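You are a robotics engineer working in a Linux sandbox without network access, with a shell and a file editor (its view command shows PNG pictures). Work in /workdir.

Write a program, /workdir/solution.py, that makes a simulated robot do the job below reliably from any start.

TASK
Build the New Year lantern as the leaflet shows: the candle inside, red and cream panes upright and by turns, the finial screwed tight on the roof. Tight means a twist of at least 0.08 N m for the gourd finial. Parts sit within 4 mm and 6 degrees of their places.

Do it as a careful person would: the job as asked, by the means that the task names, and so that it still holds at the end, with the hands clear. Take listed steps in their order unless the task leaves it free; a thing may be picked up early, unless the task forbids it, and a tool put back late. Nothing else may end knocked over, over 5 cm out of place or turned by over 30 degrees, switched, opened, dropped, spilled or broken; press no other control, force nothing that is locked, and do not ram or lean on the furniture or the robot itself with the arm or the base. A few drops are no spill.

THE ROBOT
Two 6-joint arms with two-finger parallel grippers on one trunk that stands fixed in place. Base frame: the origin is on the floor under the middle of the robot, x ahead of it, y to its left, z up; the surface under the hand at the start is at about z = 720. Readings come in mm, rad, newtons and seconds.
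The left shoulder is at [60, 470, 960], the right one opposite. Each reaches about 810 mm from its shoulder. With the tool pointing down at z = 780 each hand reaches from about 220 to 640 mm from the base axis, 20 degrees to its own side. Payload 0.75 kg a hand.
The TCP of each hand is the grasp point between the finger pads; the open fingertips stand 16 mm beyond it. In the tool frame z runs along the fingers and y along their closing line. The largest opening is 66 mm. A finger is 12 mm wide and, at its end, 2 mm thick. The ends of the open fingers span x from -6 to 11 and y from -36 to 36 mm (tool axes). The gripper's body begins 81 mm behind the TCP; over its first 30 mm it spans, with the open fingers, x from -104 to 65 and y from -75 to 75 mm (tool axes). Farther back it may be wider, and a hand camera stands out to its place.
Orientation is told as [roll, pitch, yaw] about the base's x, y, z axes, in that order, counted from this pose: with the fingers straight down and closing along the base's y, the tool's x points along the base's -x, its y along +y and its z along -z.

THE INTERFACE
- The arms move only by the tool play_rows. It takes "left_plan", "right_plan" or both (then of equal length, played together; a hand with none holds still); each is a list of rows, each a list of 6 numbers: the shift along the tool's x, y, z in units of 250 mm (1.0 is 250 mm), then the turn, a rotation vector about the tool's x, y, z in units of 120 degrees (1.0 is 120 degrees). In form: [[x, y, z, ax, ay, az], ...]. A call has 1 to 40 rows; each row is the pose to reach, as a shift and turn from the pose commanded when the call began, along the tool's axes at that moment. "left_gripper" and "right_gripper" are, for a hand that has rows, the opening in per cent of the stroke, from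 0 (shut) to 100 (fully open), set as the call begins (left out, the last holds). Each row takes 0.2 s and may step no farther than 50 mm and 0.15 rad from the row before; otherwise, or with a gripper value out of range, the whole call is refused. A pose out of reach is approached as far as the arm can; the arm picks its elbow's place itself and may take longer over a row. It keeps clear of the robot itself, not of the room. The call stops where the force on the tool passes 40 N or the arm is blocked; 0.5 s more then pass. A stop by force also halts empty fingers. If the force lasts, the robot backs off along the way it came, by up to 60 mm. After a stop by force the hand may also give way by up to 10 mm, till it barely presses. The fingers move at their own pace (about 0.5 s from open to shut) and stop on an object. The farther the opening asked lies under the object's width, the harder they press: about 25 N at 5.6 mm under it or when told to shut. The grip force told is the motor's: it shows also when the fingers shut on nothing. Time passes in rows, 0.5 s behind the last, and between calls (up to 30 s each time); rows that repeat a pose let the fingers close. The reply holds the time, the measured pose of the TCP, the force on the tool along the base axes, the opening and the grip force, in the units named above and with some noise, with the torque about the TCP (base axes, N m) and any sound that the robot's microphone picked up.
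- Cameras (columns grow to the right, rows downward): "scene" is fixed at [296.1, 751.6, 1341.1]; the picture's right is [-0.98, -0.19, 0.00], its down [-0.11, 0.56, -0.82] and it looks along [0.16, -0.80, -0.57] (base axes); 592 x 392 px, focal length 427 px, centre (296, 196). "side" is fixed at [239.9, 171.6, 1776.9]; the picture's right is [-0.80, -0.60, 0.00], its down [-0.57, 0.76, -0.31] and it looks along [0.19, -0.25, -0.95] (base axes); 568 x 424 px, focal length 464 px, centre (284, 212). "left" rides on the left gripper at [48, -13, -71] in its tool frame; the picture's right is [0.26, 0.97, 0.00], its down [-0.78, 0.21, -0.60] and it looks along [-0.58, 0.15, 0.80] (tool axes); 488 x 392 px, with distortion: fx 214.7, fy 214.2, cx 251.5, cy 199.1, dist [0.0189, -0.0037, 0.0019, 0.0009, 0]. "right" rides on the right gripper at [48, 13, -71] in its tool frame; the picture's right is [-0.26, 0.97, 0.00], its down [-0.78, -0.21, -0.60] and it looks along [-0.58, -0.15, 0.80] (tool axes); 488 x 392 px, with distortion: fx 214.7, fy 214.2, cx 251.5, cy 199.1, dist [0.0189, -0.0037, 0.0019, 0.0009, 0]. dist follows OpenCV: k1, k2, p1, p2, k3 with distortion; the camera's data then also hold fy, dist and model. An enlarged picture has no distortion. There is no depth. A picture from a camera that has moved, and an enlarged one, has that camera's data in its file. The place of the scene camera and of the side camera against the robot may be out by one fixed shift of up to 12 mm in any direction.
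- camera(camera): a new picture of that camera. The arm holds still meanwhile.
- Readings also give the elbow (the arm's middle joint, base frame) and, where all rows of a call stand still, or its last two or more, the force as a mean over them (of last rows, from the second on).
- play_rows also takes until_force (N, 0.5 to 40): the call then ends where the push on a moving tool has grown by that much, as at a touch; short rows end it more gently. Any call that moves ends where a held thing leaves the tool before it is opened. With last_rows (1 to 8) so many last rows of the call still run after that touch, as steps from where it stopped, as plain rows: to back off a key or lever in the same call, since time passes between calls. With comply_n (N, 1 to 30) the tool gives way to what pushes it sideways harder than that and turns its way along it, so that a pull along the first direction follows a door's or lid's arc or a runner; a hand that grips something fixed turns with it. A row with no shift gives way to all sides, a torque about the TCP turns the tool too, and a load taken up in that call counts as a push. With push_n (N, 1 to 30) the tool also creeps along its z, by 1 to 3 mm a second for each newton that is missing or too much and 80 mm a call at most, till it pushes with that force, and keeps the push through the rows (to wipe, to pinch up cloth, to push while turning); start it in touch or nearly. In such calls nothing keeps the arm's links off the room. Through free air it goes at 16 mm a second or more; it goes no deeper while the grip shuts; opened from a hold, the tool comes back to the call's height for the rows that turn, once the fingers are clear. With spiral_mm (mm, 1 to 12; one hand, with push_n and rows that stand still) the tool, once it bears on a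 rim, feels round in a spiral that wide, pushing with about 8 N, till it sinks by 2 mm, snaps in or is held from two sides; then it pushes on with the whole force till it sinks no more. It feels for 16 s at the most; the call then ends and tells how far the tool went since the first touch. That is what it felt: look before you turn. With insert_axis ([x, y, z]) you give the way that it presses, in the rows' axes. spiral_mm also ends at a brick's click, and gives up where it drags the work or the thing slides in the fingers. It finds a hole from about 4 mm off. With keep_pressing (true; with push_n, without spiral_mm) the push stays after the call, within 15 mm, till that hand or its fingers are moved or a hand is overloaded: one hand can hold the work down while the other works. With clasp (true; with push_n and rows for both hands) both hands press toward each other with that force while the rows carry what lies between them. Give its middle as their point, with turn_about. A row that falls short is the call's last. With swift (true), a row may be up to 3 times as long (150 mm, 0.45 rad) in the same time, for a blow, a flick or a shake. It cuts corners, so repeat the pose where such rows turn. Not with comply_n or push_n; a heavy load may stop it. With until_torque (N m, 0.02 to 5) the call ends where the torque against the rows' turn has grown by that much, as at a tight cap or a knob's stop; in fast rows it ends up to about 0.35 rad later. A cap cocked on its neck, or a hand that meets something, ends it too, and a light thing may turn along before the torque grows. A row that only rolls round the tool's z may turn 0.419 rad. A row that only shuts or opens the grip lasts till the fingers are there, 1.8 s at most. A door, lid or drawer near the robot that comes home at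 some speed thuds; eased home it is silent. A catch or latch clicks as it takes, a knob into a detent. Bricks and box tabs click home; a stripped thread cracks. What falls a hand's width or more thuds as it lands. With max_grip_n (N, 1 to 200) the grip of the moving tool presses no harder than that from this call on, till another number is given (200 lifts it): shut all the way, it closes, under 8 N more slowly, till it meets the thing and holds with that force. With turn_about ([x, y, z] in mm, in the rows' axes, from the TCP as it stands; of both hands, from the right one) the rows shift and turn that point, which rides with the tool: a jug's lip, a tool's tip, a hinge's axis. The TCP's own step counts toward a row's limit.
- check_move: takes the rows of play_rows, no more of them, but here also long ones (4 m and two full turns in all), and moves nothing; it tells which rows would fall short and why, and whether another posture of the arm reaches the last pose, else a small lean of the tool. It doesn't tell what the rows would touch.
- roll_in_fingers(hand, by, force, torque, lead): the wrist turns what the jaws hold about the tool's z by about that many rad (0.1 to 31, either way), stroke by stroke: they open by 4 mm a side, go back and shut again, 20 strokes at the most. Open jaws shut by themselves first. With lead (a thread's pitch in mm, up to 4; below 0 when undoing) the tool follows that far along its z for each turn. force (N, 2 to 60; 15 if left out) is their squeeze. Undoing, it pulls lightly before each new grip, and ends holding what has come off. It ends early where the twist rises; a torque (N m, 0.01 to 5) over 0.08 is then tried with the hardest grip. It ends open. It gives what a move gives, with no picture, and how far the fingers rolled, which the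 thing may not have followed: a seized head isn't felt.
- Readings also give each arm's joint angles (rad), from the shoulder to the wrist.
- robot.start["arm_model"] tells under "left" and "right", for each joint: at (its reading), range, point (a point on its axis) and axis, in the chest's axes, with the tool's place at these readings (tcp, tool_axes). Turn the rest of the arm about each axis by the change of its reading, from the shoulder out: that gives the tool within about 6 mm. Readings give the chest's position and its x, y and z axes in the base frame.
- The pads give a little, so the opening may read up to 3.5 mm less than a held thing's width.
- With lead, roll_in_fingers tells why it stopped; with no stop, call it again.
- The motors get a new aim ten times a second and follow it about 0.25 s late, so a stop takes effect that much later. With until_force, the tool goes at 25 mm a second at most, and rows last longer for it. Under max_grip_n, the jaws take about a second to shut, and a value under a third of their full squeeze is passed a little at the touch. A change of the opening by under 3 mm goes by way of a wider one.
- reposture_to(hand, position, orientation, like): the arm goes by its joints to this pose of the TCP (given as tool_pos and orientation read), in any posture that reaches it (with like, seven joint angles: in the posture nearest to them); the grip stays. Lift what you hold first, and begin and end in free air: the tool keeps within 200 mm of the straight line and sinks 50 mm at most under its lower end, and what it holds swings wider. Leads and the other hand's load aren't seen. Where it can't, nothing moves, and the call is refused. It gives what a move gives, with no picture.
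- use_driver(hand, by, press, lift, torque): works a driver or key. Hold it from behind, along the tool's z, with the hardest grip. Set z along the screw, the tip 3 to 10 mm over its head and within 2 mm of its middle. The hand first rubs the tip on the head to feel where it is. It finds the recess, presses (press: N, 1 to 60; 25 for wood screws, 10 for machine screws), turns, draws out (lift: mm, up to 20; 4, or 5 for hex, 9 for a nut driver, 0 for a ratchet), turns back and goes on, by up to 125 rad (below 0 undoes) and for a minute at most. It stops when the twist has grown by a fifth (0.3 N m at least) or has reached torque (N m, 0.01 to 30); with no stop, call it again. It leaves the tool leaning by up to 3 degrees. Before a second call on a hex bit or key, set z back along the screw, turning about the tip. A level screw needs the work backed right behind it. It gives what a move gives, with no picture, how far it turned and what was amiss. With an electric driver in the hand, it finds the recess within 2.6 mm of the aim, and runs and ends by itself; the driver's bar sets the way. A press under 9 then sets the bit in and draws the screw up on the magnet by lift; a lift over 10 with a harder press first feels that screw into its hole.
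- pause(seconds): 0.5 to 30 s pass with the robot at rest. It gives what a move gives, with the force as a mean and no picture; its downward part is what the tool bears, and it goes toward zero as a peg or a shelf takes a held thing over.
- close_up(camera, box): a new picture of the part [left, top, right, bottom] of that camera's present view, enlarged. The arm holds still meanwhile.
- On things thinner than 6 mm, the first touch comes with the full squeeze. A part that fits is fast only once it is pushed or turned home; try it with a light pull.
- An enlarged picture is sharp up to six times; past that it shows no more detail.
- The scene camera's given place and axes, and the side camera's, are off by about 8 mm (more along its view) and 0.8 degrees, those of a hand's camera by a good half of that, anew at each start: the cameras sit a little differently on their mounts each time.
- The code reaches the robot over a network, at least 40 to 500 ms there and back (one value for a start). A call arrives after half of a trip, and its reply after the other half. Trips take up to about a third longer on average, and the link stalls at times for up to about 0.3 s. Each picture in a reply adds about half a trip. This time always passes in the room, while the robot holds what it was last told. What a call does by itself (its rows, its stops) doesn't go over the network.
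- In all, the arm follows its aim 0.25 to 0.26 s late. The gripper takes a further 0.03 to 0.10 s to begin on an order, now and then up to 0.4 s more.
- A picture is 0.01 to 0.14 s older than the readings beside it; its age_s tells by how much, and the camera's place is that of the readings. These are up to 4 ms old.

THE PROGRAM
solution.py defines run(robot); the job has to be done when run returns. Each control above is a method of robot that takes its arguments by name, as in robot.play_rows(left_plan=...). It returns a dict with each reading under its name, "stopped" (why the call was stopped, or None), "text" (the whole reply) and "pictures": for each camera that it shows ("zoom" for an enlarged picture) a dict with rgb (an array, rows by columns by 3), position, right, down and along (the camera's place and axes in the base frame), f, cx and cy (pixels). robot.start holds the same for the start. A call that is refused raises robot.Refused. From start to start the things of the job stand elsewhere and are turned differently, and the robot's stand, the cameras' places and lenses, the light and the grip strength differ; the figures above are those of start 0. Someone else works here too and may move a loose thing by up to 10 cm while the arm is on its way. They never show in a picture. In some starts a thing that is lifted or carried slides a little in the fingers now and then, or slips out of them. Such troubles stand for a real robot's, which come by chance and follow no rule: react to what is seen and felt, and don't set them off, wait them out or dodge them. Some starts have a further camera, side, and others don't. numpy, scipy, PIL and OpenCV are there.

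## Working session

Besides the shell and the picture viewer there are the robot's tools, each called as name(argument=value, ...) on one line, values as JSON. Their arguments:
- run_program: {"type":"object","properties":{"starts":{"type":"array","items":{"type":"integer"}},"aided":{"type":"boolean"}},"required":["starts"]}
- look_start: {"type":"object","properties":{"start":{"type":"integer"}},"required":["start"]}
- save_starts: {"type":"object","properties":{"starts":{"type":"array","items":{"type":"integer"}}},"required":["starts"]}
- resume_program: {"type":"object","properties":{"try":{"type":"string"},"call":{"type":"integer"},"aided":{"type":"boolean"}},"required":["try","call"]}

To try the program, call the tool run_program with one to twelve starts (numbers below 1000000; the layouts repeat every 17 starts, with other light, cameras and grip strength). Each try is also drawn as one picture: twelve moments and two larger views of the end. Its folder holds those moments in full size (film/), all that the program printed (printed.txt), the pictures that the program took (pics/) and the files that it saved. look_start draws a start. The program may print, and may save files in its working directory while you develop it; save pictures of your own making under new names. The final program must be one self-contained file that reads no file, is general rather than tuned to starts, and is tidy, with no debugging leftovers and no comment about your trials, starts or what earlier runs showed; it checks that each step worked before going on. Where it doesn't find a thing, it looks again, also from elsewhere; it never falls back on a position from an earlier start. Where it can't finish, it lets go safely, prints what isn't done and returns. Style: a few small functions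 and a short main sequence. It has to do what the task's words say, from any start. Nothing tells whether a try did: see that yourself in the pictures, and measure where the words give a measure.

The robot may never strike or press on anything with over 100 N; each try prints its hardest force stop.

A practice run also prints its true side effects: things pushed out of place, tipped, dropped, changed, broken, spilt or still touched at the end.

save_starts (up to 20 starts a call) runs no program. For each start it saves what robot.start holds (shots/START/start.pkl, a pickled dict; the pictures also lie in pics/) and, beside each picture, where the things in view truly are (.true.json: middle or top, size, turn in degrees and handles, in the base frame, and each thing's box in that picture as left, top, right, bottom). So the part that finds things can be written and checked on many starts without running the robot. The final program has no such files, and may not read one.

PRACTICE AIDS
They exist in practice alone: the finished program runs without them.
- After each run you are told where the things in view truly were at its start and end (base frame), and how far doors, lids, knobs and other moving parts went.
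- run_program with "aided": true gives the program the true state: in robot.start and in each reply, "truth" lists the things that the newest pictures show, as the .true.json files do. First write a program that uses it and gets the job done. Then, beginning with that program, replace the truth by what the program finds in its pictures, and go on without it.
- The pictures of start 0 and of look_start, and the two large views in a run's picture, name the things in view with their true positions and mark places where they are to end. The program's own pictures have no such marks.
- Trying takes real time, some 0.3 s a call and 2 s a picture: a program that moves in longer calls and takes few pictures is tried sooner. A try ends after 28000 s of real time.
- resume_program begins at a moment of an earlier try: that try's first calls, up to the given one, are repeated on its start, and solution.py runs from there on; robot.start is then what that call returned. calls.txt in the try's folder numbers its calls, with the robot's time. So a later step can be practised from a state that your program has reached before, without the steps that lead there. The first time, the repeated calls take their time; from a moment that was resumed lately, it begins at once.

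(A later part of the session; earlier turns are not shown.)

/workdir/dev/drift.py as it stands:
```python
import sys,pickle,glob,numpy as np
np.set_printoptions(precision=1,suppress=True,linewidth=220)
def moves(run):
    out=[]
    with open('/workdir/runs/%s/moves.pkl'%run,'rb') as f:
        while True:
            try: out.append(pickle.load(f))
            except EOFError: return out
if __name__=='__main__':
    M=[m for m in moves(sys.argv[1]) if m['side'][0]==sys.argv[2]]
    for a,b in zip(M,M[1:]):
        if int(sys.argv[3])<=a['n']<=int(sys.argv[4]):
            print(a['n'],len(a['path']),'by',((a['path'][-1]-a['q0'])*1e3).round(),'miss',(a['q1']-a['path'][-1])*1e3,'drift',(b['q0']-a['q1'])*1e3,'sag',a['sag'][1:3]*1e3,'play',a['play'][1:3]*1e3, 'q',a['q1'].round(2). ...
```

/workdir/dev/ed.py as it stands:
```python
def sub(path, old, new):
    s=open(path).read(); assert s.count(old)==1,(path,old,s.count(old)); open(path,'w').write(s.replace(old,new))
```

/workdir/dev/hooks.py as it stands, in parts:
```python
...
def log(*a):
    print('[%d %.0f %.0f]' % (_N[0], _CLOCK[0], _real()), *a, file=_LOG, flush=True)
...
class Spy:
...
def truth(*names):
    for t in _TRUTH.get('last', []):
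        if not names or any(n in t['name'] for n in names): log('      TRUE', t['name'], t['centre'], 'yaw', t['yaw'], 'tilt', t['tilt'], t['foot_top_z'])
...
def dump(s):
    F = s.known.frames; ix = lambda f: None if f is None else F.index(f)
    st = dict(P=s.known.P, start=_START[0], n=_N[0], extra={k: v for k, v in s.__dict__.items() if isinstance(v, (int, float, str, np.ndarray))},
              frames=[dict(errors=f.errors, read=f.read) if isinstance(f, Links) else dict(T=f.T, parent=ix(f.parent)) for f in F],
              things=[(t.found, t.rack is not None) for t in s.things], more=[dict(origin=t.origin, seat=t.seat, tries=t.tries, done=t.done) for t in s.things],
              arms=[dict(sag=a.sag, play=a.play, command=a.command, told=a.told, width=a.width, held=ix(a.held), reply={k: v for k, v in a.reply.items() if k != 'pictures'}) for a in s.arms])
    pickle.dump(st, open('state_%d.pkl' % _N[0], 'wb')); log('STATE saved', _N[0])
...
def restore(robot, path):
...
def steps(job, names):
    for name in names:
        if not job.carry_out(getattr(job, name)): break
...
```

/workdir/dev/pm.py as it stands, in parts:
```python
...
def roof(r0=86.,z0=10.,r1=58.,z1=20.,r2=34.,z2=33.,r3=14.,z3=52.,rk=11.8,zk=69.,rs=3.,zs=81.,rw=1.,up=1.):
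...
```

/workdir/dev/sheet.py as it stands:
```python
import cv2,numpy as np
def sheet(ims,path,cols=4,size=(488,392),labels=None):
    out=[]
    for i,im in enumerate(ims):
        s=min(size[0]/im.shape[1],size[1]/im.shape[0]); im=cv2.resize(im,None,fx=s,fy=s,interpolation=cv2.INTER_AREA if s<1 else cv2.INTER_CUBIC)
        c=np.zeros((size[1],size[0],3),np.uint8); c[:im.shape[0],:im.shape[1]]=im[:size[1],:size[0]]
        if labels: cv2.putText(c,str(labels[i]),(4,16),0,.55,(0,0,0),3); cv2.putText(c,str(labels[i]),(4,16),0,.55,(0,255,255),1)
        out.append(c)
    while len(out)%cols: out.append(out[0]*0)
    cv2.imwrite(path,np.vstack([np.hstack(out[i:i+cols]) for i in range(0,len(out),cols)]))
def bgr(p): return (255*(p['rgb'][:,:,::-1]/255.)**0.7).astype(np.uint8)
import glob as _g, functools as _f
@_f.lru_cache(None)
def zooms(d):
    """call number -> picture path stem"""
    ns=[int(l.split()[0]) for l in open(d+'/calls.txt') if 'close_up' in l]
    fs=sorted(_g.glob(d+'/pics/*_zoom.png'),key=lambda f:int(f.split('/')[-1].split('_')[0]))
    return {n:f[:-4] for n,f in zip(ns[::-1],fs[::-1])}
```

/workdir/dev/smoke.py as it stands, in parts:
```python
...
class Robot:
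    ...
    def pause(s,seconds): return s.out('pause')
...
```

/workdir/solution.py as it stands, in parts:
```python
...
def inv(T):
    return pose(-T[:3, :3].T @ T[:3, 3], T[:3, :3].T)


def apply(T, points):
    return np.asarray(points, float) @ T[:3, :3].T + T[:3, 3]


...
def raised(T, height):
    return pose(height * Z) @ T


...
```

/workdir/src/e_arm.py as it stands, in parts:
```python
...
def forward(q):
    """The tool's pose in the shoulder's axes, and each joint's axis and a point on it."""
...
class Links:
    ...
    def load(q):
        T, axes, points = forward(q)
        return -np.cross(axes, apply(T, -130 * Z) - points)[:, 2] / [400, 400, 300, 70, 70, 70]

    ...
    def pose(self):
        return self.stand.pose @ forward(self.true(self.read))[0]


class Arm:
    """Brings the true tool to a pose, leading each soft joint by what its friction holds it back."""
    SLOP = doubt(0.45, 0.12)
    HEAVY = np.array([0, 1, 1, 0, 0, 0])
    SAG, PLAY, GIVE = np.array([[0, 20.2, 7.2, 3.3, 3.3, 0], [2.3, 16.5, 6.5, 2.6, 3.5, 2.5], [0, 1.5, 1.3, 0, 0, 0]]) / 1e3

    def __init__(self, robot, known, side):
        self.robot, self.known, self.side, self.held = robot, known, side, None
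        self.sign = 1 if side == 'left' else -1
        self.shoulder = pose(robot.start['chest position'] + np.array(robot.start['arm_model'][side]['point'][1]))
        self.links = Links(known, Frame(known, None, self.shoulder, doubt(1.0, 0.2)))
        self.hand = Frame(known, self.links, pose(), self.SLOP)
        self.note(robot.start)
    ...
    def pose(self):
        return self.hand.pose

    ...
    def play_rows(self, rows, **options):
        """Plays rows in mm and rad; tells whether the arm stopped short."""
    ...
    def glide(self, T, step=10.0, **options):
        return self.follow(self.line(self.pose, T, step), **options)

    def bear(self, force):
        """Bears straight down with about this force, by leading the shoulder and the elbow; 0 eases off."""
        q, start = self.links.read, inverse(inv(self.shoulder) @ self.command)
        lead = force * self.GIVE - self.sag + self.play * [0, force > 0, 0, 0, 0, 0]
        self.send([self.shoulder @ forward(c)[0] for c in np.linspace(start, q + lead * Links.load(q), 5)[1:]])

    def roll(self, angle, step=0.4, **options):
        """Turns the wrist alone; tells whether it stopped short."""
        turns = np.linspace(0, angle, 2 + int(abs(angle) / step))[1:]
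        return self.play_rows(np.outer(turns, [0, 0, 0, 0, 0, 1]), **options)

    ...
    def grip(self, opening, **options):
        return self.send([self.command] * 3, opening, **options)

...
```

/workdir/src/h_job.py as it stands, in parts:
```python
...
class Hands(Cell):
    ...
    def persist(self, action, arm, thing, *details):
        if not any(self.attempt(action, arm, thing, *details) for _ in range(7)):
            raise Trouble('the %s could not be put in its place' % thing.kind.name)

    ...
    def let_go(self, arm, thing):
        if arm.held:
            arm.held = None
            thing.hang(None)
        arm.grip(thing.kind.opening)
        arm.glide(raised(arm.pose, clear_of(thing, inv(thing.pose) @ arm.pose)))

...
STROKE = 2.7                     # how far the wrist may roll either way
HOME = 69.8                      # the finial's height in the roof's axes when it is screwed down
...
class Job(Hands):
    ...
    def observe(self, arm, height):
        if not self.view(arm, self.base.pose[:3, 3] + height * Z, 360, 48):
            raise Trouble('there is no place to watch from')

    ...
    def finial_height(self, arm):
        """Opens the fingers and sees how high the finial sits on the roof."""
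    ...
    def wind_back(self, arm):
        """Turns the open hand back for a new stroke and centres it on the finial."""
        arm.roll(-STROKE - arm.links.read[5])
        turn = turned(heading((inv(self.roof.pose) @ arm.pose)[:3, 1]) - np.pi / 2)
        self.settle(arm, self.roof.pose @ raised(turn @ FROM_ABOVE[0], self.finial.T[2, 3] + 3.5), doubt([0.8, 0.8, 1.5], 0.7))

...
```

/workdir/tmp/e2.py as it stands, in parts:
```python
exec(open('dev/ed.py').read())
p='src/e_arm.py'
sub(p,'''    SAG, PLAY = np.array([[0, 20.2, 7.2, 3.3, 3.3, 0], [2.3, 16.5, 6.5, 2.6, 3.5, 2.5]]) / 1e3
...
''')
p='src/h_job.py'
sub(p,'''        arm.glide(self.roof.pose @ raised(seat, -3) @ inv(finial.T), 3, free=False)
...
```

```bash
cd /workdir; cat > dev/finyaw.py <<'EOF'
import pickle,sys,re
run=sys.argv[1]; lo,hi=int(sys.argv[2]),int(sys.argv[3])
f=open(f'runs/{run}/truth.pkl','rb'); out=[]
while True:
    try: n,c,t=pickle.load(f)
    except EOFError: break
    if lo<=n<=hi:
        g=lambda k:[x for x in t if k in x['name']]
        if g('finial'): out.append('%d:%s/%s/%s'%(n,g('finial')[0]['yaw'],g('roof')[0]['yaw'] if g('roof') else None,g('finial')[0]['foot_top_z']))
        last=t
print(' '.join(out)); print([x for x in last if 'finial' in x['name'] or 'roof' in x['name']])
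EOF
python3 dev/finyaw.py 026_start4 480 610 | cut -c1-3000; for r in runs/023_start*; do grep "FINIAL on" $r/log.txt | tail -1 | cut -c1-130; done
```

```text
480:-59.0/61.0/[959.0, 1000.0] 481:-59.0/61.0/[959.0, 1000.0] 482:-59.0/61.0/[959.0, 1000.0] 483:-59.0/61.0/[959.0, 999.0] 484:-59.0/61.0/[952.0, 991.0] 485:-59.0/61.0/[952.0, 991.0] 486:-93.0/61.0/[952.0, 991.0] 487:-93.0/61.0/[952.0, 991.0] 488:-93.0/61.0/[952.0, 991.0] 489:-93.0/61.0/[952.0, 991.0] 490:-93.0/61.0/[952.0, 991.0] 491:-93.0/61.0/[952.0, 991.0] 492:-93.0/61.0/[952.0, 991.0] 493:-93.0/61.0/[952.0, 991.0] 494:-93.0/61.0/[952.0, 991.0] 495:-93.0/61.0/[952.0, 991.0] 496:-41.0/61.0/[951.0, 990.0] 497:-41.0/61.0/[951.0, 990.0] 498:-41.0/61.0/[951.0, 990.0] 499:-41.0/61.0/[951.0, 990.0] 500:-41.0/61.0/[951.0, 990.0] 501:-41.0/61.0/[951.0, 990.0] 502:-41.0/61.0/[951.0, 990.0] 503:-41.0/61.0/[951.0, 990.0] 504:11.0/61.0/[950.0, 989.0] 505:11.0/61.0/[950.0, 989.0] 506:11.0/61.0/[950.0, 989.0] 507:11.0/61.0/[950.0, 989.0] 508:11.0/61.0/[950.0, 989.0] 509:11.0/61.0/[950.0, 989.0] 510:11.0/61.0/[951.0, 990.0] 511:11.0/62.0/[950.0, 989.0] 512:62.0/61.0/[950.0, 989.0] 513:62.0/61.0/[950.0, 989.0] 514:62.0/61.0/[950.0, 989.0] 515:62.0/61.0/[950.0, 989.0] 516:62.0/61.0/[950.0, 989.0] 517:62.0/61.0/[950.0, 989.0] 518:63.0/62.0/[950.0, 989.0] 519:63.0/62.0/[949.0, 988.0] 520:114.0/61.0/[949.0, 988.0] 521:114.0/62.0/[949.0, 988.0] 522:113.0/62.0/[949.0, 988.0] 523:113.0/62.0/[949.0, 988.0] 524:113.0/62.0/[949.0, 988.0] 525:113.0/62.0/[949.0, 988.0] 526:113.0/62.0/[949.0, 988.0] 527:113.0/62.0/[949.0, 988.0] 528:164.0/61.0/[948.0, 987.0] 529:164.0/61.0/[948.0, 987.0] 530:164.0/61.0/[948.0, 987.0] 531:164.0/61.0/[948.0, 987.0] 532:164.0/61.0/[948.0, 987.0] 533:164.0/61.0/[948.0, 987.0] 534:164.0/61.0/[948.0, 987.0] 535:164.0/61.0/[948.0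, 987.0] 536:-146.0/60.0/[947.0, 986.0] 537:-146.0/60.0/[947.0, 986.0] 538:-146.0/60.0/[947.0, 986.0] 539:-146.0/60.0/[947.0, 986.0] 540:-146.0/60.0/[947.0, 986.0] 541:-146.0/60.0/[947.0, 986.0] 542:-145.0/61.0/[947.0, 986.0] 543:-146.0/61.0/[947.0, 986.0] 544:106.0/60.0/[947.0, 986.0] 545:-2.0/60.0/[946.0, 985.0] 546:-51.0/59.0/[946.0, 985.0] 547:-51.0/59.0/[947.0, 986.0] 548:-51.0/59.0/[947.0, 986.0] 549:-51.0/59.0/[946.0, 985.0] 550:-51.0/59.0/[946.0, 985.0] 551:-51.0/59.0/[946.0, 985.0] 552:-51.0/59.0/[946.0, 985.0] 553:-51.0/59.0/[946.0, 985.0] 554:-51.0/59.0/[946.0, 985.0] 555:-51.0/59.0/[946.0, 985.0] 556:-51.0/59.0/[946.0, 985.0] 557:-51.0/59.0/[946.0, 985.0] 558:-51.0/59.0/[946.0, 985.0] 559:-51.0/59.0/[946.0, 985.0] 560:-51.0/59.0/[946.0, 985.0] 561:-51.0/59.0/[946.0, 985.0] 562:-51.0/59.0/[946.0, 985.0] 563:-51.0/59.0/[946.0, 985.0] 564:-51.0/59.0/[946.0, 985.0] 565:-51.0/59.0/[946.0, 985.0] 566:-51.0/59.0/[946.0, 985.0] 567:-51.0/59.0/[946.0, 985.0] 568:-51.0/59.0/[946.0, 985.0] 569:-52.0/59.0/[946.0, 985.0] 570:-57.0/57.0/[946.0, 985.0] 571:-58.0/56.0/[946.0, 985.0] 572:-60.0/56.0/[946.0, 985.0] 573:-61.0/55.0/[946.0, 985.0] 574:-61.0/55.0/[947.0, 986.0] 575:-56.0/60.0/[946.0, 985.0] 576:-56.0/60.0/[946.0, 985.0] 577:-56.0/60.0/[946.0, 985.0] 578:-56.0/60.0/[946.0, 985.0] 579:-56.0/60.0/[946.0, 985.0] 580:-5
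[{'name': 'lantern roof', 'centre': [296.0, -69.0, 918.0], 'size': [176.0, 152.0, 81.0], 'yaw': 61.0, 'tilt': 0, 'foot_top_z': [877.0, 958.0]}, {'name': 'gourd finial', 'centre': [296.0, -69.0, 966.0], 'size': [25.0, 25.0, 39.0], 'yaw': -59.0, 'tilt': 0, 'foot_top_z': [946.0, 985.0]}]
[647 1111 2010] FINIAL on roof [-0.25  0.09 69.74] lean 1.5 hand [-0.64  0.28 91.62] roof [ 0.8 -0.1 -0.1] [  0.   -0.1 119.4] bas
[554 953 1775] FINIAL on roof [-0.18  0.09 70.02] lean 1.5 hand [ 1.2  -0.13 91.24] roof [ 0.3 -0.6 -0. ] [-0.  -0.  60.3] base ya
[540 1065 1867] FINIAL on roof [ 0.18 -0.03 69.97] lean 0.7 hand [-0.18  0.52 92.85] roof [ 0.3 -0.5 -0. ] [-0.   0.  59.8] base y
[576 999 1872] FINIAL on roof [ 0.12  0.18 70.25] lean 0.6 hand [ 0.36 -0.26 90.59] roof [0.6 0.  0.3] [  0.   -0.2 121. ] base ya
[585 1053 1891] FINIAL on roof [-0.08  0.09 70.16] lean 1.5 hand [-0.67  0.95 90.12] roof [ 0.2 -0.6  0.2] [-0.  -0.1 59.1] base y
[607 1273 2175] FINIAL on roof [-0.15  0.12 70.04] lean 1.5 hand [ 0.4  -0.06 93.01] roof [ 1.  -0.2 -0.2] [  0.2  -0.2 119.7] bas
[552 990 1857] FINIAL on roof [-0.04  0.04 69.99] lean 1.6 hand [ 0.91 -0.18 90.51] roof [ 0.6 -0.1  0.4] [  0.   -0.  119.8] base
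[578 1101 1900] FINIAL on roof [ 0.04 -0.12 69.88] lean 0.1 hand [ 0.15 -0.21 91.66] roof [0.3 0.3 0.2] [  0.1   0.1 179.3] base y
[577 996 1877] FINIAL on roof [ 0.13  0.02 70.13] lean 0.8 hand [ 0.92 -0.53 92.26] roof [ 0.2 -0.8 -0.1] [-0.2 -0.1 58.5] base ya
```

```bash
cd /workdir; cat > dev/finyaw.py <<'EOF'
"""finyaw.py RUN [lo hi]: the finial's true turn against the roof, with the torque read, call by call (last stroke if no range)"""
import pickle,sys,re,numpy as np
run=sys.argv[1]; L=open(f'runs/{run}/log.txt').read().split('\n'); tz={}; marks=[]
for l in L:
    m=re.match(r'\[(\d+) .*?roll (\S+) q6 (\S+) -> (\S+) .*torque \[.*?, .*?, (.*?)\]',l)
    if m: tz[int(m[1])]='%s@%.2f'%(m[5],float(m[4]))
    m=re.match(r'\[(\d+) .*NOTE.* q6 (\S+) .*tz (\S+)',l)
    if m: tz[int(m[1])]='%s@%.2f'%(m[3],float(m[2]))
    if 'FINIAL on' in l: marks.append(int(l[1:].split()[0])); tz[marks[-1]]='OPEN'
lo,hi=(int(sys.argv[2]),int(sys.argv[3])) if len(sys.argv)>2 else (marks[-2],marks[-1])
f=open(f'runs/{run}/truth.pkl','rb'); out=[]
while True:
    try: n,c,t=pickle.load(f)
    except EOFError: break
    g=lambda k:[x for x in t if k in x['name']]
    if lo<=n<=hi and n in tz and g('finial') and g('roof') and g('base'):
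        out.append('%d:f%d c%d %s'%(n,(g('roof')[0]['yaw']-g('finial')[0]['yaw'])%360,(g('roof')[0]['yaw']-g('base')[0]['yaw']+30)%60-30,tz[n]))
print(run,' | '.join(out))
EOF
python3 dev/finyaw.py 026_start4 544 605; echo; python3 dev/finyaw.py 025_start4 547 700; echo;  python3 dev/finyaw.py 024_start4 611 643; echo; for s in 0 1 10 11 13 15 2 4 9; do python3 dev/finyaw.py 023_start$s | sed -E 's/^([^ ]+) .*\| ([0-9]+:[^|]+\| [0-9]+:[^|]+@-2\.[0-9]+ )\|/\1 \2|/'; done
```

```text
026_start4 544:f314 c-1 0.08@-0.81 | 545:f62 c-1 0.07@1.09 | 547:f110 c-2 0.0@1.96 | 551:f110 c-2 OPEN | 552:f110 c-2 -0.01@-2.69 | 554:f110 c-2 0.05@-2.65 | 555:f110 c-2 0.04@-2.62 | 556:f110 c-2 0.02@-2.57 | 557:f110 c-2 0.08@-2.53 | 558:f110 c-2 0.06@-2.50 | 559:f110 c-2 0.03@-2.45 | 560:f110 c-2 0.01@-2.41 | 561:f110 c-2 0.03@-2.37 | 562:f110 c-2 0.02@-2.33 | 563:f110 c-2 0.03@-2.33 | 564:f110 c-2 0.06@-2.33 | 565:f110 c-2 0.03@-2.33 | 566:f110 c-2 0.04@-2.33 | 568:f110 c-2 0.02@-2.33 | 569:f111 c-2 0.11@-2.31 | 570:f114 c-4 0.16@-2.28 | 571:f114 c-5 0.18@-2.25 | 572:f116 c-5 0.16@-2.23 | 573:f116 c-6 0.17@-2.19 | 574:f116 c-6 0.0@-2.19 | 577:f116 c-1 -0.01@-2.19 | 578:f116 c-1 -0.05@-2.69 | 580:f116 c-1 0.03@-2.67 | 581:f116 c-1 0.07@-2.62 | 582:f116 c-1 0.0@-2.58 | 583:f116 c-1 0.01@-2.54 | 584:f116 c-1 0.03@-2.50 | 585:f116 c-1 0.02@-2.45 | 586:f116 c-1 0.04@-2.42 | 587:f116 c-1 -0.03@-2.37 | 588:f116 c-1 0.03@-2.34 | 589:f116 c-1 0.06@-2.34 | 590:f116 c-1 0.04@-2.34 | 591:f116 c-1 0.04@-2.34 | 592:f116 c-1 0.05@-2.34 | 594:f116 c-1 0.03@-2.34 | 595:f116 c-2 0.08@-2.31 | 596:f116 c-2 0.08@-2.28 | 597:f117 c-3 0.13@-2.25 | 598:f117 c-4 0.16@-2.23 | 599:f117 c-5 0.16@-2.20 | 600:f119 c-5 0.13@-2.17 | 601:f120 c-6 0.22@-2.14 | 602:f120 c-6 0.05@-2.14 | 605:f120 c0 0.01@-2.14


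024_start4 

023_start0 
023_start13 
023_start15 
023_start2 
023_start4 
023_start9 Traceback (most recent call last):
  File "/workdir/dev/finyaw.py", line 9, in <module>
    if 'FINIAL on' in l: marks.append(int(l[1:].split()[0])); tz[marks[-1]]='OPEN'
                                      ~~~^^^^^^^^^^^^^^^^^^
ValueError: invalid literal for int() with base 10: 'z'
Traceback (most recent call last):
  File "/workdir/dev/finyaw.py", line 10, in <module>
    lo,hi=(int(sys.argv[2]),int(sys.argv[3])) if len(sys.argv)>2 else (marks[-2],marks[-1])
                                                                       ~~~~~^^^^
IndexError: list index out of range
Traceback (most recent call last):
  File "/workdir/dev/finyaw.py", line 10, in <module>
    lo,hi=(int(sys.argv[2]),int(sys.argv[3])) if len(sys.argv)>2 else (marks[-2],marks[-1])
                                                                       ~~~~~^^^^
IndexError: list index out of range
Traceback (most recent call last):
  File "/workdir/dev/finyaw.py", line 10, in <module>
    lo,hi=(int(sys.argv[2]),int(sys.argv[3])) if len(sys.argv)>2 else (marks[-2],marks[-1])
                                                                       ~~~~~^^^^
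IndexError: list index out of range
```

```bash
cd /workdir; sed -i "s/if 'FINIAL on' in l:/if 'FINIAL on' in l and l[0]=='[' and l[1].isdigit():/" dev/finyaw.py; python3 dev/finyaw.py 025_start4 547 720 | cut -c1-2500; echo; python3 - <<'EOF'
import pickle
for run in '023_start4','024_start4','025_start4':
    f=open(f'/workdir/runs/{run}/truth.pkl','rb'); k=[]
    while True:
        try: n,c,t=pickle.load(f)
        except EOFError: break
        if any('finial' in x['name'] for x in t): k.append(n)
    print(run,len(k),k[:3],k[-3:],n)
EOF
```

```text
025_start4 547:f4 c0 0.06@-0.80 | 548:f113 c0 0.09@1.10 | 550:f154 c-1 -0.03@1.85 | 552:f154 c-6 0.0@1.94 | 554:f156 c-7 0.06@1.98 | 556:f158 c-7 0.02@2.02 | 558:f160 c-7 0.03@2.06 | 560:f162 c-7 0.05@2.09 | 562:f163 c-7 0.03@2.11 | 564:f165 c-7 0.03@2.14 | 566:f165 c-8 0.11@2.17 | 568:f165 c-9 0.07@2.18 | 570:f165 c-9 0.07@2.20 | 572:f165 c-9 0.06@2.23 | 574:f165 c-9 0.05@2.26 | 576:f164 c-9 0.02@2.27 | 578:f164 c-9 0.04@2.29 | 580:f165 c-9 0.04@2.30 | 582:f165 c-7 0.05@2.33 | 584:f165 c-8 0.04@2.35 | 586:f165 c-8 0.06@2.37 | 588:f165 c-8 0.05@2.38 | 590:f165 c-8 0.04@2.40 | 592:f165 c-7 0.04@2.43 | 594:f165 c-8 0.03@2.45 | 596:f165 c-8 0.0@2.48 | 598:f165 c-8 0.03@2.51 | 600:f165 c-8 0.01@2.54 | 602:f165 c-9 0.01@2.56 | 604:f165 c-9 0.09@2.58 | 606:f165 c-9 0.05@2.59 | 608:f165 c-9 0.05@2.59 | 610:f165 c-9 0.05@2.59 | 612:f165 c-10 0.11@2.60 | 614:f165 c-10 0.1@2.60 | 616:f165 c-9 0.05@2.61 | 618:f165 c-10 0.07@2.63 | 620:f165 c-10 0.14@2.63 | 622:f165 c-10 0.09@2.63 | 624:f165 c-10 0.1@2.63 | 626:f165 c-10 0.06@2.62 | 628:f165 c-10 0.08@2.64 | 630:f165 c-10 0.06@2.64 | 632:f165 c-10 0.04@2.65 | 634:f165 c-11 0.12@2.65 | 636:f164 c-11 0.11@2.65 | 638:f165 c-11 0.1@2.65 | 642:f165 c-1 OPEN | 643:f165 c-1 -0.06@-2.69 |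 646:f165 c-1 0.01@-2.70 | 648:f165 c-1 -0.01@-2.68 | 650:f165 c-5 0.04@-2.61 | 652:f165 c-8 0.0@-2.56 | 654:f165 c-9 0.05@-2.54 | 656:f165 c-8 0.07@-2.52 | 658:f165 c-9 0.05@-2.50 | 660:f165 c-9 0.05@-2.50 | 662:f165 c-9 0.04@-2.48 | 664:f165 c-8 0.02@-2.46 | 666:f165 c-8 0.03@-2.44 | 668:f165 c-8 0.01@-2.42 | 670:f164 c-9 0.04@-2.40 | 672:f165 c-8 0.04@-2.37 | 674:f165 c-7 0.01@-2.36 | 676:f164 c-8 0.01@-2.32 | 678:f165 c-7 0.05@-2.29 | 680:f165 c-7 0.04@-2.26 | 682:f165 c-7 0.05@-2.23 | 684:f165 c-8 0.02@-2.20 | 686:f165 c-8 0.01@-2.18 | 688:f165 c-8 0.03@-2.15 | 690:f164 c-9 0.02@-2.12 | 692:f165 c-9 0.05@-2.10 | 694:f164 c-10 0.05@-2.08 | 696:f165 c-10 0.08@-2.07 | 698:f165 c-10 0.06@-2.05 | 700:f165 c-10 0.07@-2.04 | 702:f165 c-9 0.11@-2.04 | 704:f165 c-9 0.02@-2.04 | 706:f165 c-10 0.06@-2.02 | 708:f165 c-10 0.09@-2.02 | 710:f165 c-10 0.11@-2.01 | 712:f164 c-11 0.07@-2.00 | 714:f165 c-10 0.1@-2.00 | 716:f165 c-10 0.03@-1.99 | 718:f165 c-11 0.07@-1.98 | 720:f165 c-10 0.06@-1.97

023_start4 0 [] [] 558
024_start4 0 [] [] 649
025_start4 406 [468, 469, 470] [874, 875, 876] 876
```

```bash
cd /workdir; cat > tmp/tq.py <<'EOF'
import sys,re
sys.path.insert(0,'/workdir/dev')
from offline import *
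from drift import moves
for run in ['023_start%d'%s for s in (0,1,10,11,13,15,2,4,9)]+['024_start4']:
    M=[m for m in moves(run) if m['side']=='right']; rows=[]
    for l in open(f'runs/{run}/log.txt'):
        m=re.match(r'\[(\d+) .*?roll (\S+) q6 (\S+) -> (\S+) .*torque (\[.*?\]) force (\[.*?\]) w (\S+)',l)
        if m:
            q=[x for x in M if x['n']<int(m[1])][-1]['q1']; z=forward(q)[0][:3,2]; t=np.array(eval(m[5]))
            rows.append((float(m[2]),float(m[7]),t[2],-t@z,z[0],z[1]))
    r=np.array(rows); a=r[(r[:,0]==0.04)&(r[:,1]>30)]; b=r[r[:,0]<-4]; c=r[r[:,0]>5.25]; d=r[(r[:,0]==0.04)&(r[:,1]<30)]
    f=lambda x:'%.3f+-%.3f -> %.3f+-%.3f (%d)'%(x[:,2].mean(),x[:,2].std(),x[:,3].mean(),x[:,3].std(),len(x))
    print(run,'z',r[-1,4:].round(2),'idle',f(a),'back',f(b),'run',f(c),'tight',d[-6:,3].round(2))
EOF
python3 tmp/tq.py
```

```text
023_start0 z [ 0. -0.] idle 0.017+-0.014 -> 0.015+-0.016 (15) back 0.020+-0.032 -> 0.021+-0.032 (7) run 0.022+-0.029 -> 0.023+-0.027 (5) tight [0.1 0.1 0.1 0.1 0.1 0.1]Traceback (most recent call last):
  File "/workdir/tmp/tq.py", line 12, in <module>
    r=np.array(rows); a=r[(r[:,0]==0.04)&(r[:,1]>30)]; b=r[r[:,0]<-4]; c=r[r[:,0]>5.25]; d=r[(r[:,0]==0.04)&(r[:,1]<30)]
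                           ~^^^^^
IndexError: too many indices for array: array is 1-dimensional, but 2 were indexed
```

```bash
cd /workdir; sed -i 's/^    r=np.array(rows);/    if not rows: continue\n    r=np.array(rows);/' tmp/tq.py; python3 tmp/tq.py 2>&1 | cut -c1-230; python3 dev/finyaw.py 023_start0 >/dev/null; grep -E "roll|FINIAL|STOP" runs/023_start0/log.txt | tail -75 | sed -E 's/ +/ /g; s/\[([0-9]+) ([0-9]+) [0-9]+\]/\1/; s/roof \[.*//; s/force.*w/w/' | cut -c1-120 | awk 'NR%3==0 || /FINIAL|STOP/'
```

```text
023_start0 z [ 0. -0.] idle 0.017+-0.014 -> 0.015+-0.016 (15) back 0.020+-0.032 -> 0.021+-0.032 (7) run 0.022+-0.029 -> 0.023+-0.027 (5) tight [0.1 0.1 0.1 0.1 0.1 0.1]
023_start13 z [-0.1  0. ] idle 0.032+-0.034 -> 0.032+-0.031 (11) back -0.033+-0.039 -> -0.021+-0.025 (7) run 0.018+-0.031 -> 0.022+-0.016 (6) tight [0.1 0.1 0.2]
023_start15 z [-0. -0.] idle 0.021+-0.020 -> 0.021+-0.020 (11) back -0.000+-0.020 -> -0.000+-0.019 (7) run 0.053+-0.011 -> 0.053+-0.011 (6) tight [0.1 0.2 0.2]
023_start2 z [ 0.1 -0. ] idle 0.038+-0.022 -> 0.037+-0.022 (11) back -0.019+-0.016 -> -0.015+-0.026 (7) run 0.030+-0.028 -> 0.030+-0.017 (6) tight [0.1 0.2 0.2]
023_start4 z [-0.  0.] idle 0.036+-0.013 -> 0.043+-0.015 (11) back 0.004+-0.030 -> 0.006+-0.032 (7) run 0.017+-0.027 -> 0.032+-0.026 (6) tight [0.1 0.2 0.2 0.2 0.2 0.2]
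023_start9 z [ 0. -0.] idle 0.032+-0.012 -> 0.030+-0.015 (11) back 0.006+-0.028 -> 0.006+-0.026 (7) run 0.032+-0.017 -> 0.032+-0.019 (6) tight [0.1 0.2 0.2]
024_start4 z [-0.1  0. ] idle 0.033+-0.020 -> 0.035+-0.019 (16) back 0.003+-0.030 -> 0.001+-0.025 (6) run 0.043+-0.021 -> 0.043+-0.016 (6) tight [0.1 0.1 0.2 0.2 0.2 0.2]
570 FINIAL on 
571 roll -5.40 q6 2.699 -> -2.686 lag -12.0 torque [0.0, -0.1, 0.06] w 36.3 grip 0.0
579 FINIAL on 
584 roll 5.35 q6 -2.649 -> 2.697 lag 5.8 torque [0.25, -0.13, 0.07] w 24.1 grip 25.0
587 FINIAL on 
591 roll 0.04 q6 -2.689 -> -2.651 lag 3.5 torque [0.26, -0.09, 0.0] w 35.9 grip 0.0
596 FINIAL on 
597 roll -5.40 q6 2.703 -> -2.688 lag -11.7 torque [-0.2, 0.08, 0.0] w 36.3 grip 0.2
604 FINIAL on 
608 roll 5.37 q6 -2.666 -> 2.687 lag 15.5 torque [-0.17, 0.04, -0.02] w 24.1 grip 25.2
611 FINIAL on 
615 roll 0.04 q6 -2.691 -> -2.654 lag 4.5 torque [-0.28, 0.01, 0.03] w 35.9 grip 0.0
618 roll 0.04 q6 -2.576 -> -2.535 lag 5.2 torque [0.21, -0.07, 0.0] w 35.9 grip 0.0
624 FINIAL on 
629 roll 0.04 q6 -2.650 -> -2.613 lag 9.0 torque [-0.03, -0.12, -0.01] w 36.3 grip 0.2
632 roll 0.04 q6 -2.533 -> -2.489 lag 4.5 torque [0.22, -0.03, 0.01] w 36.3 grip 0.1
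634 STOPPED play_rows stopped in row 26 (right hand): the torque grew by the amount asked; the commanded pose is now the
636 roll 0.04 q6 1.061 -> 1.101 lag 4.4 torque [-0.17, 0.24, 0.0] w 24.1 grip 24.5
639 roll 0.04 q6 1.176 -> 1.215 lag 10.2 torque [-0.04, 0.12, 0.12] w 24.1 grip 25.1
642 roll 0.04 q6 1.300 -> 1.334 lag 10.8 torque [0.33, -0.15, 0.13] w 23.3 grip 24.8
647 FINIAL on 
```

```bash
cd /workdir; cat > tmp/e3.py <<'EOF'
exec(open('dev/ed.py').read())
p='src/e_arm.py'
sub(p,"[0, 1.5, 1.3, 0, 0, 0]","[0, 1.5, 1.15, 0, 0, 0]")
sub('src/h_job.py',"self.finial.T[2, 3] + 3.5)","self.finial.T[2, 3] + 21)")
EOF
python3 tmp/e3.py
cat > dev/x_fin.py <<'EOF'
STATE='/workdir/runs/023_start4/state_467.pkl'
def explore(self):
    arm, finial = self.right, self.finial
    self.observe(self.left, 200)
    self.persist(self.start_finial, self.right, self.finial)
    arm.glide(raised(arm.pose, 21))
    def note(tag):
        r = arm.reply; t = _TRUTH['last']; g = lambda k: [x for x in t if k in x['name']]; b = g('base')[0]
        log('NOTE', tag, 'q6 %.3f w %.1f' % (arm.links.read[5], arm.width), 'tz %.3f' % (-arm.told[:3, 2] @ r['right_wrist_torque']), 'f', r['right_ft_force'], 'z %.1f' % (apply(inv(self.roof.pose), arm.pose[:3, 3])[2] - 10 - finial.T[2, 3]),
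            'crown', (g('crown')[0]['yaw'] - b['yaw'] + 30) % 60 - 30, 'fin', [(g('roof')[0]['yaw'] - x['yaw']) % 360 for x in g('finial')], (np.array(g('crown')[0]['centre']) - b['centre']).astype(int).tolist()[:2], 'panes', [int(p['tilt']) for p in g('pane') if 'tray' not in p['name']])
    def step(a, n=1):
        arm.play_rows([[0, 0, 0, 0, 0, a]] * n); note('step %.2f' % a); return -arm.told[:3, 2] @ arm.reply['right_wrist_torque']
    for force in 8, 8, 14, 20, 25, 14, 14, 14:
        if finial.T[2, 3] < HOME + 1.6: break
        self.wind_back(arm)
        arm.grip(0); note('gripped'); arm.bear(force); note('borne %d' % force)
        arm.roll(STROKE - arm.links.read[5], until_torque=0.1); note('stroke')
        arm.bear(0); self.finial_height(arm)
    dump(self)
    stop = False
    for _ in range(3):
        self.wind_back(arm); idle = np.mean([step(0.03) for i in range(6)]); arm.grip(0); arm.bear(20); note('borne')
        for k in range(3):
            stop = arm.roll(1.6, 0.08, until_torque=0.06); note('slow')
            if stop: break
        if stop: break
        arm.bear(0); self.finial_height(arm)
    for force, limit in (25, 0.12), (30, 0.16):
        arm.bear(force); note('borne'); 
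        for i in range(14):
            if step(0.03) - idle > limit:
                for k in range(3): arm.note(self.robot.pause(seconds=0.5)); note('pause')
                break
        arm.bear(0); note('eased'); self.finial_height(arm); note('open')
        self.wind_back(arm); step(0.04); arm.grip(0)
    self.let_go(arm, finial)
Job.explore = explore

def run(robot):
    job = restore(Spy(robot), STATE)
    log('STEP put_finial')
    steps(job, ['explore', 'withdraw'])
EOF
python3 dev/build.py dev/hooks.py dev/x_fin.py; python3 -c "
import ast;ast.parse(open('solution.py').read())"
S="steps=['get_ready','draw_base_near','put_candle','fetch_finial','put_posts','put_panes','put_crown','put_roof','fetch_finial','withdraw']"
nohup python3 dev/t_plan.py "$S" 0 1 2 4 5 6 7 9 10 12 13 15 16 > tmp/p1.txt 2>&1 &
```

```text
(no output)
```

resume_program(try="023_start4", call=467, aided=true)

```text
start 4: the program ran to its end; ended at 1071 s after 129 calls; force stops 0; side effects: none; picture: runs/027_start4/film.png
truly, at the start (base frame, mm): lantern base middle [535.0, 50.0, 739.0], turned -90.0 degrees; lantern post middle [450.0, 465.0, 798.0], turned -90.0 degrees; lantern post middle [450.0, 425.0, 798.0], turned -90.0 degrees; lantern post middle [450.0, 385.0, 798.0], turned -90.0 degrees; lantern post middle [450.0, 345.0, 798.0], turned -90.0 degrees; lantern post middle [450.0, 305.0, 798.0], turned -90.0 degrees; lantern post middle [450.0, 265.0, 798.0], turned -90.0 degrees; lantern crown middle [710.0, 403.0, 739.0], turned -161.0 degrees; battery candle middle [520.0, 270.0, 761.0], turned -90.0 degrees; red lantern pane middle [442.0, -183.0, 787.0], turned -90.0 degrees; cream lantern pane middle [442.0, -347.0, 787.0],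 turned -90.0 degrees; red lantern pane middle [442.0, -265.0, 787.0], turned -90.0 degrees; cream lantern pane middle [495.0, -183.0, 787.0], turned -90.0 degrees; red lantern pane middle [495.0, -347.0, 787.0], turned -90.0 degrees; cream lantern pane middle [495.0, -265.0, 787.0], turned -90.0 degrees; lantern roof middle [642.0, -327.0, 765.0], turned 16.0 degrees
truly, at the end (base frame, mm): lantern base middle [295.0, -70.0, 739.0], turned -119.0 degrees; lantern post middle [260.0, -9.0, 813.0], turned 174.0 degrees; lantern post middle [330.0, -9.0, 813.0], turned 164.0 degrees; lantern post middle [225.0, -70.0, 813.0], turned 149.0 degrees; lantern post middle [365.0, -69.0, 813.0], turned 166.0 degrees; lantern post middle [331.0, -130.0, 813.0], turned 167.0 degrees; lantern crown middle [295.0, -70.0, 877.0], turned 121.0 degrees; battery candle middle [295.0, -70.0, 776.0], turned -15.0 degrees; red lantern pane middle [348.0, -39.0, 802.0], turned -59.0 degrees; cream lantern pane middle [347.0, -101.0, 802.0], turned -119.0 degrees; red lantern pane middle [242.0, -40.0, 802.0], turned -120.0 degrees; cream lantern pane middle [294.0, -10.0, 802.0], turned -179.0 degrees; red lantern pane middle [295.0, -131.0, 802.0], turned -179.0 degrees; cream lantern pane middle [243.0, -100.0, 802.0], turned -59.0 degrees; lantern roof middle [295.0, -70.0, 918.0], turned 61.0 degrees; gourd finial middle [295.0, -70.0, 966.0], turned -53.0 degrees
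```

```bash
cd /workdir; grep -E "NOTE|FINIAL|STOP" runs/027_start4/log.txt | sed -E 's/ +/ /g; s/\[([0-9]+) ([0-9]+) [0-9]+\]/\1/; s/NOTE //; s/hand .*//' | cut -c1-140 | tail -75; grep -v "base\|travel" tmp/p1.txt | cut -c1-200
```

```text
492 FINIAL on roof [-0.23 0. 75.71] lean 0.2 
497 gripped q6 -2.678 w 13.7 tz -0.019 f [4.0, 6.7, 2.5] z 31.4 crown 0.0 fin [156.0] [0, 0] panes [0, 0, 0, 0, 0, 0]
498 borne 8 q6 -2.678 w 13.7 tz -0.030 f [3.0, 2.5, 15.4] z 31.2 crown 0.0 fin [156.0] [0, 0] panes [0, 0, 0, 0, 0, 0]
499 stroke q6 2.691 w 13.7 tz 0.020 f [-0.6, -2.0, 10.6] z 30.3 crown 0.0 fin [103.0] [0, 0] panes [0, 0, 0, 0, 0, 0]
503 FINIAL on roof [-0.05 -0.04 75.07] lean 0.6 
505 gripped q6 -2.697 w 13.8 tz -0.075 f [-3.6, -4.2, 0.1] z 31.9 crown 0.0 fin [103.0] [0, -1] panes [0, 0, 0, 0, 0, 0]
506 borne 8 q6 -2.697 w 13.8 tz 0.036 f [-0.4, -0.2, 12.8] z 31.6 crown 0.0 fin [103.0] [0, -1] panes [0, 0, 0, 0, 0, 0]
507 stroke q6 2.686 w 13.8 tz 0.025 f [-1.7, -3.1, 9.3] z 30.5 crown 0.0 fin [52.0] [0, -1] panes [0, 0, 0, 0, 0, 0]
511 FINIAL on roof [ 0.01 -0.03 74.23] lean 1.2 
514 gripped q6 -2.681 w 13.8 tz 0.046 f [-0.4, 0.5, -0.3] z 31.9 crown 0.0 fin [52.0] [0, 0] panes [0, 0, 0, 0, 0, 0]
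515 borne 14 q6 -2.682 w 13.8 tz 0.006 f [-2.5, -2.0, 17.0] z 31.4 crown 0.0 fin [52.0] [0, 0] panes [0, 0, 0, 0, 0, 0]
516 stroke q6 2.688 w 13.8 tz 0.042 f [1.8, 0.5, 14.9] z 30.2 crown 0.0 fin [359.0] [0, 0] panes [0, 0, 0, 0, 0, 0]
520 FINIAL on roof [-0. -0.03 73.53] lean 1.4 
523 gripped q6 -2.687 w 13.8 tz 0.011 f [-1.1, -2.1, 0.1] z 32.0 crown 0.0 fin [359.0] [0, 0] panes [0, 0, 0, 0, 0, 0]
524 borne 20 q6 -2.688 w 13.9 tz 0.005 f [2.9, 3.9, 22.4] z 30.1 crown 0.0 fin [359.0] [-1, 0] panes [0, 0, 0, 0, 0, 0]
525 stroke q6 2.689 w 13.8 tz 0.015 f [-3.8, -5.4, 15.2] z 27.8 crown 0.0 fin [306.0] [-1, -1] panes [0, 0, 0, 0, 0, 0]
529 FINIAL on roof [ 0.01 -0. 72.63] lean 1.6 
531 gripped q6 -2.698 w 13.8 tz 0.024 f [0.4, -1.1, -0.5] z 29.8 crown 0.0 fin [306.0] [0, 0] panes [0, 0, 0, 0, 0, 0]
532 borne 25 q6 -2.698 w 13.8 tz 0.023 f [2.2, 1.9, 25.9] z 28.6 crown 0.0 fin [306.0] [-1, 0] panes [0, 0, 0, 0, 0, 0]
533 stroke q6 2.685 w 13.9 tz 0.015 f [0.8, 0.3, 26.0] z 27.3 crown 0.0 fin [254.0] [-1, -1] panes [0, 0, 0, 0, 0, 0]
537 FINIAL on roof [-0.05 0.05 71.65] lean 1.7 
540 gripped q6 -2.697 w 13.8 tz -0.009 f [-0.2, -0.5, -0.2] z 31.4 crown 0.0 fin [254.0] [0, 0] panes [0, 0, 0, 0, 0, 0]
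541 borne 14 q6 -2.696 w 13.9 tz -0.046 f [4.6, 7.8, 21.2] z 29.6 crown 0.0 fin [254.0] [0, 0] panes [0, 0, 0, 0, 0, 0]
542 stroke q6 2.691 w 13.8 tz 0.042 f [-4.8, -7.1, 11.2] z 28.7 crown 0.0 fin [202.0] [0, -1] panes [0, 0, 0, 0, 0, 0]
546 FINIAL on roof [-0.1 0.06 70.71] lean 1.8 
548 step 0.03 q6 -2.681 w 35.8 tz 0.018 f [-0.9, -1.7, -2.8] z 30.0 crown 0.0 fin [203.0] [0, 0] panes [0, 0, 0, 0, 0, 0]
549 step 0.03 q6 -2.647 w 35.8 tz 0.029 f [-0.4, 0.4, -1.2] z 30.2 crown 0.0 fin [203.0] [0, 0] panes [0, 0, 0, 0, 0, 0]
550 step 0.03 q6 -2.626 w 35.8 tz 0.003 f [0.9, 0.5, -0.9] z 30.3 crown 0.0 fin [203.0] [0, 0] panes [0, 0, 0, 0, 0, 0]
551 step 0.03 q6 -2.592 w 35.8 tz 0.043 f [0.2, -2.2, -3.2] z 30.4 crown 0.0 fin [203.0] [0, 0] panes [0, 0, 0, 0, 0, 0]
552 step 0.03 q6 -2.555 w 35.8 tz 0.020 f [3.0, 3.4, 0.4] z 30.4 crown 0.0 fin [203.0] [0, 0] panes [0, 0, 0, 0, 0, 0]
553 step 0.03 q6 -2.535 w 35.8 tz 0.044 f [-1.0, 0.4, -0.5] z 30.5 crown 0.0 fin [203.0] [0, 0] panes [0, 0, 0, 0, 0, 0]
555 borne q6 -2.531 w 13.8 tz -0.002 f [1.9, 0.9, 22.7] z 30.2 crown 0.0 fin [203.0] [0, 0] panes [0, 0, 0, 0, 0, 0]
556 slow q6 -0.939 w 13.7 tz 0.062 f [-4.6, -8.1, 15.6] z 28.8 crown 0.0 fin [294.0] [-1, -1] panes [0, 0, 0, 0, 0, 0]
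557 slow q6 0.656 w 13.7 tz 0.088 f [-2.7, -2.9, 18.8] z 28.3 crown 0.0 fin [25.0] [0, 0] panes [0, 0, 0, 0, 0, 0]
558 STOPPED play_rows stopped in row 21 (right hand): the torque grew by the amount asked; the commanded pose is now the measured one
559 slow q6 2.213 w 13.7 tz 0.007 f [-1.5, -3.6, -0.1] z 28.2 crown 0.0 fin [114.0] [0, -1] panes [0, 0, 0, 0, 0, 0]
560 borne q6 2.213 w 13.7 tz -0.012 f [0.3, 0.6, 27.2] z 27.8 crown 0.0 fin [114.0] [0, -1] panes [0, 0, 0, 0, 0, 0]
561 step 0.03 q6 2.229 w 13.7 tz 0.188 f [2.0, 2.9, 29.2] z 27.7 crown -1.0 fin [115.0] [0, -1] panes [0, 0, 0, 0, 0, 0]
562 pause q6 2.232 w 13.7 tz 0.159 f [2.3, 2.7, 29.7] z 27.7 crown -1.0 fin [115.0] [-1, -1] panes [0, 0, 0, 0, 0, 0]
563 pause q6 2.235 w 13.7 tz 0.138 f [1.1, 2.2, 29.4] z 27.7 crown -1.0 fin [115.0] [-1, -1] panes [0, 0, 0, 0, 0, 0]
564 pause q6 2.235 w 13.7 tz 0.176 f [1.6, 1.9, 29.1] z 27.7 crown -1.0 fin [115.0] [-1, -1] panes [0, 0, 0, 0, 0, 0]
565 eased q6 2.233 w 13.7 tz 0.001 f [1.0, 2.5, -0.1] z 28.1 crown -1.0 fin [115.0] [0, -1] panes [0, 0, 0, 0, 0, 0]
568 FINIAL on roof [-0.05 0.11 70.3 ] lean 1.8 
568 open q6 2.233 w 35.8 tz -0.002 f [0.1, 0.7, -1.7] z 28.3 crown 0.0 fin [114.0] [0, 0] panes [0, 0, 0, 0, 0, 0]
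572 step 0.04 q6 -2.652 w 35.8 tz 0.039 f [0.4, -0.3, -1.5] z 32.3 crown 0.0 fin [114.0] [0, 0] panes [0, 0, 0, 0, 0, 0]
574 borne q6 -2.643 w 13.8 tz 0.040 f [-1.4, -2.0, 25.2] z 28.6 crown 0.0 fin [115.0] [-1, -2] panes [0, 0, 0, 0, 0, 0]
575 step 0.03 q6 -2.624 w 13.9 tz 0.137 f [-2.9, -3.8, 24.3] z 28.4 crown -1.0 fin [114.0] [-1, -2] panes [0, 0, 0, 0, 0, 0]
576 step 0.03 q6 -2.599 w 13.9 tz 0.136 f [-3.5, -5.7, 24.5] z 28.0 crown -2.0 fin [115.0] [-2, -2] panes [0, 0, 0, 0, 0, 0]
577 step 0.03 q6 -2.564 w 13.9 tz 0.145 f [-3.6, -4.7, 25.4] z 27.9 crown -2.0 fin [115.0] [-2, -2] panes [0, 0, 0, 0, 0, 0]
578 step 0.03 q6 -2.537 w 14.0 tz 0.191 f [-1.2, -2.1, 27.1] z 27.7 crown -3.0 fin [115.0] [-2, -2] panes [0, 0, 0, 0, 0, 0]
579 pause q6 -2.533 w 14.0 tz 0.144 f [-2.2, -3.2, 27.0] z 27.7 crown -3.0 fin [115.0] [-2, -2] panes [0, 0, 0, 0, 0, 0]
580 pause q6 -2.533 w 14.0 tz 0.142 f [-2.1, -2.8, 26.4] z 27.7 crown -3.0 fin [115.0] [-2, -2] panes [0, 0, 0, 0, 0, 0]
581 pause q6 -2.533 w 14.0 tz 0.153 f [-1.4, -2.3, 26.0] z 27.7 crown -3.0 fin [115.0] [-2, -2] panes [0, 0, 0, 0, 0, 0]
582 eased q6 -2.535 w 14.0 tz -0.013 f [-1.8, -3.6, 0.1] z 28.3 crown -3.0 fin [115.0] [-2, -2] panes [0, 0, 0, 0, 0, 0]
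585 FINIAL on roof [-0.07 -0.03 70.03] lean 1.4 
585 open q6 -2.535 w 36.0 tz 0.046 f [-1.9, -1.7, -2.0] z 28.8 crown 0.0 fin [114.0] [0, 0] panes [0, 0, 0, 0, 0, 0]
588 step 0.04 q6 -2.658 w 36.0 tz 0.029 f [2.1, 3.2, -0.3] z 30.6 crown 0.0 fin [114.0] [0, 0] panes [0, 0, 0, 0, 0, 0]
   grasp left finial [666. 114.] -> [457. -92.] cost 3.50 tilt 46 z 31 q [-0.53  1.28  0.81  0.03  0.25 -0.03] [-0.86  1.27  0.83 -0.85  0.42  1.13] gap 24 25
   grasp left finial [662. 192.] -> [458. -72.] cost 1.91 tilt 38 z 11 q [-0.35  1.25  0.87 -0.6   0.48  0.9 ] [-0.91  1.25  0.87 -0.23  0.37  0.32] gap 25 20
   grasp left finial [743. 245.] -> [457. -92.] cost 5.37 tilt 46 z 31 q [-0.33  1.35  0.66  0.15  0.34 -0.2 ] [-0.86  1.27  0.83 -0.85  0.42  1.13] gap 17 24
   grasp left finial [670. 263.] -> [457. -52.] cost 1.54 tilt 30 z 11 q [-0.34  1.2   0.91  0.08  0.51 -0.14] [-0.9   1.25  0.82 -0.14  0.56  0.25] gap 16 25
   grasp left finial [758. 294.] -> [457. -92.] cost 5.98 tilt 46 z 31 q [-0.24  1.35  0.65 -0.04  0.34  0.05] [-0.86  1.27  0.83 -0.85  0.42  1.13] gap 9 25
   grasp left finial [669.  62.] -> [457. -92.] cost 7.22 tilt 49 z 31 q [-0.61  1.4   0.58  0.21  0.32 -0.25] [-0.86  1.26  0.88 -1.06  0.39  1.33] gap 18 25
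   grasp left finial [677. 220.] -> [458. -72.] cost 1.82 tilt 38 z 11 q [-0.47  1.26  0.84  0.61  0.51 -0.93] [-0.91  1.25  0.87 -0.23  0.37  0.32] gap 16 19
   grasp left finial [745. 267.] -> [457. -92.] cost 5.33 tilt 46 z 31 q [-0.3   1.33  0.71  0.08  0.31 -0.1 ] [-0.86  1.27  0.83 -0.85  0.42  1.13] gap 9 25
   grasp left finial [681. 193.] -> [458. -72.] cost 1.98 tilt 38 z 11 q [-0.4   1.28  0.81 -0.2   0.4   0.29] [-0.91  1.25  0.87 -0.23  0.37  0.32] gap 25 20
   grasp left finial [674. 161.] -> [458. -72.] cost 3.25 tilt 38 z 11 q [-0.45  1.31  0.75 -0.1   0.43  0.15] [-0.91  1.25  0.87 -0.23  0.37  0.32] gap 9 19
   grasp left finial [672.  75.] -> [457. -92.] cost 6.58 tilt 49 z 31 q [-0.59  1.38  0.63  0.17  0.29 -0.21] [-0.86  1.26  0.88 -1.06  0.39  1.33] gap 20 24
   grasp left finial [675. 170.] -> [458. -72.] cost 2.66 tilt 38 z 11 q [-0.44  1.29  0.78 -0.13  0.41  0.19] [-0.91  1.25  0.87 -0.23  0.37  0.32] gap 12 19
   grasp left finial [675. 257.] -> [457. -52.] cost 1.53 tilt 30 z 11 q [-0.35  1.22  0.86  0.08  0.53 -0.15] [-0.9   1.25  0.82 -0.14  0.56  0.25] gap 17 24
```

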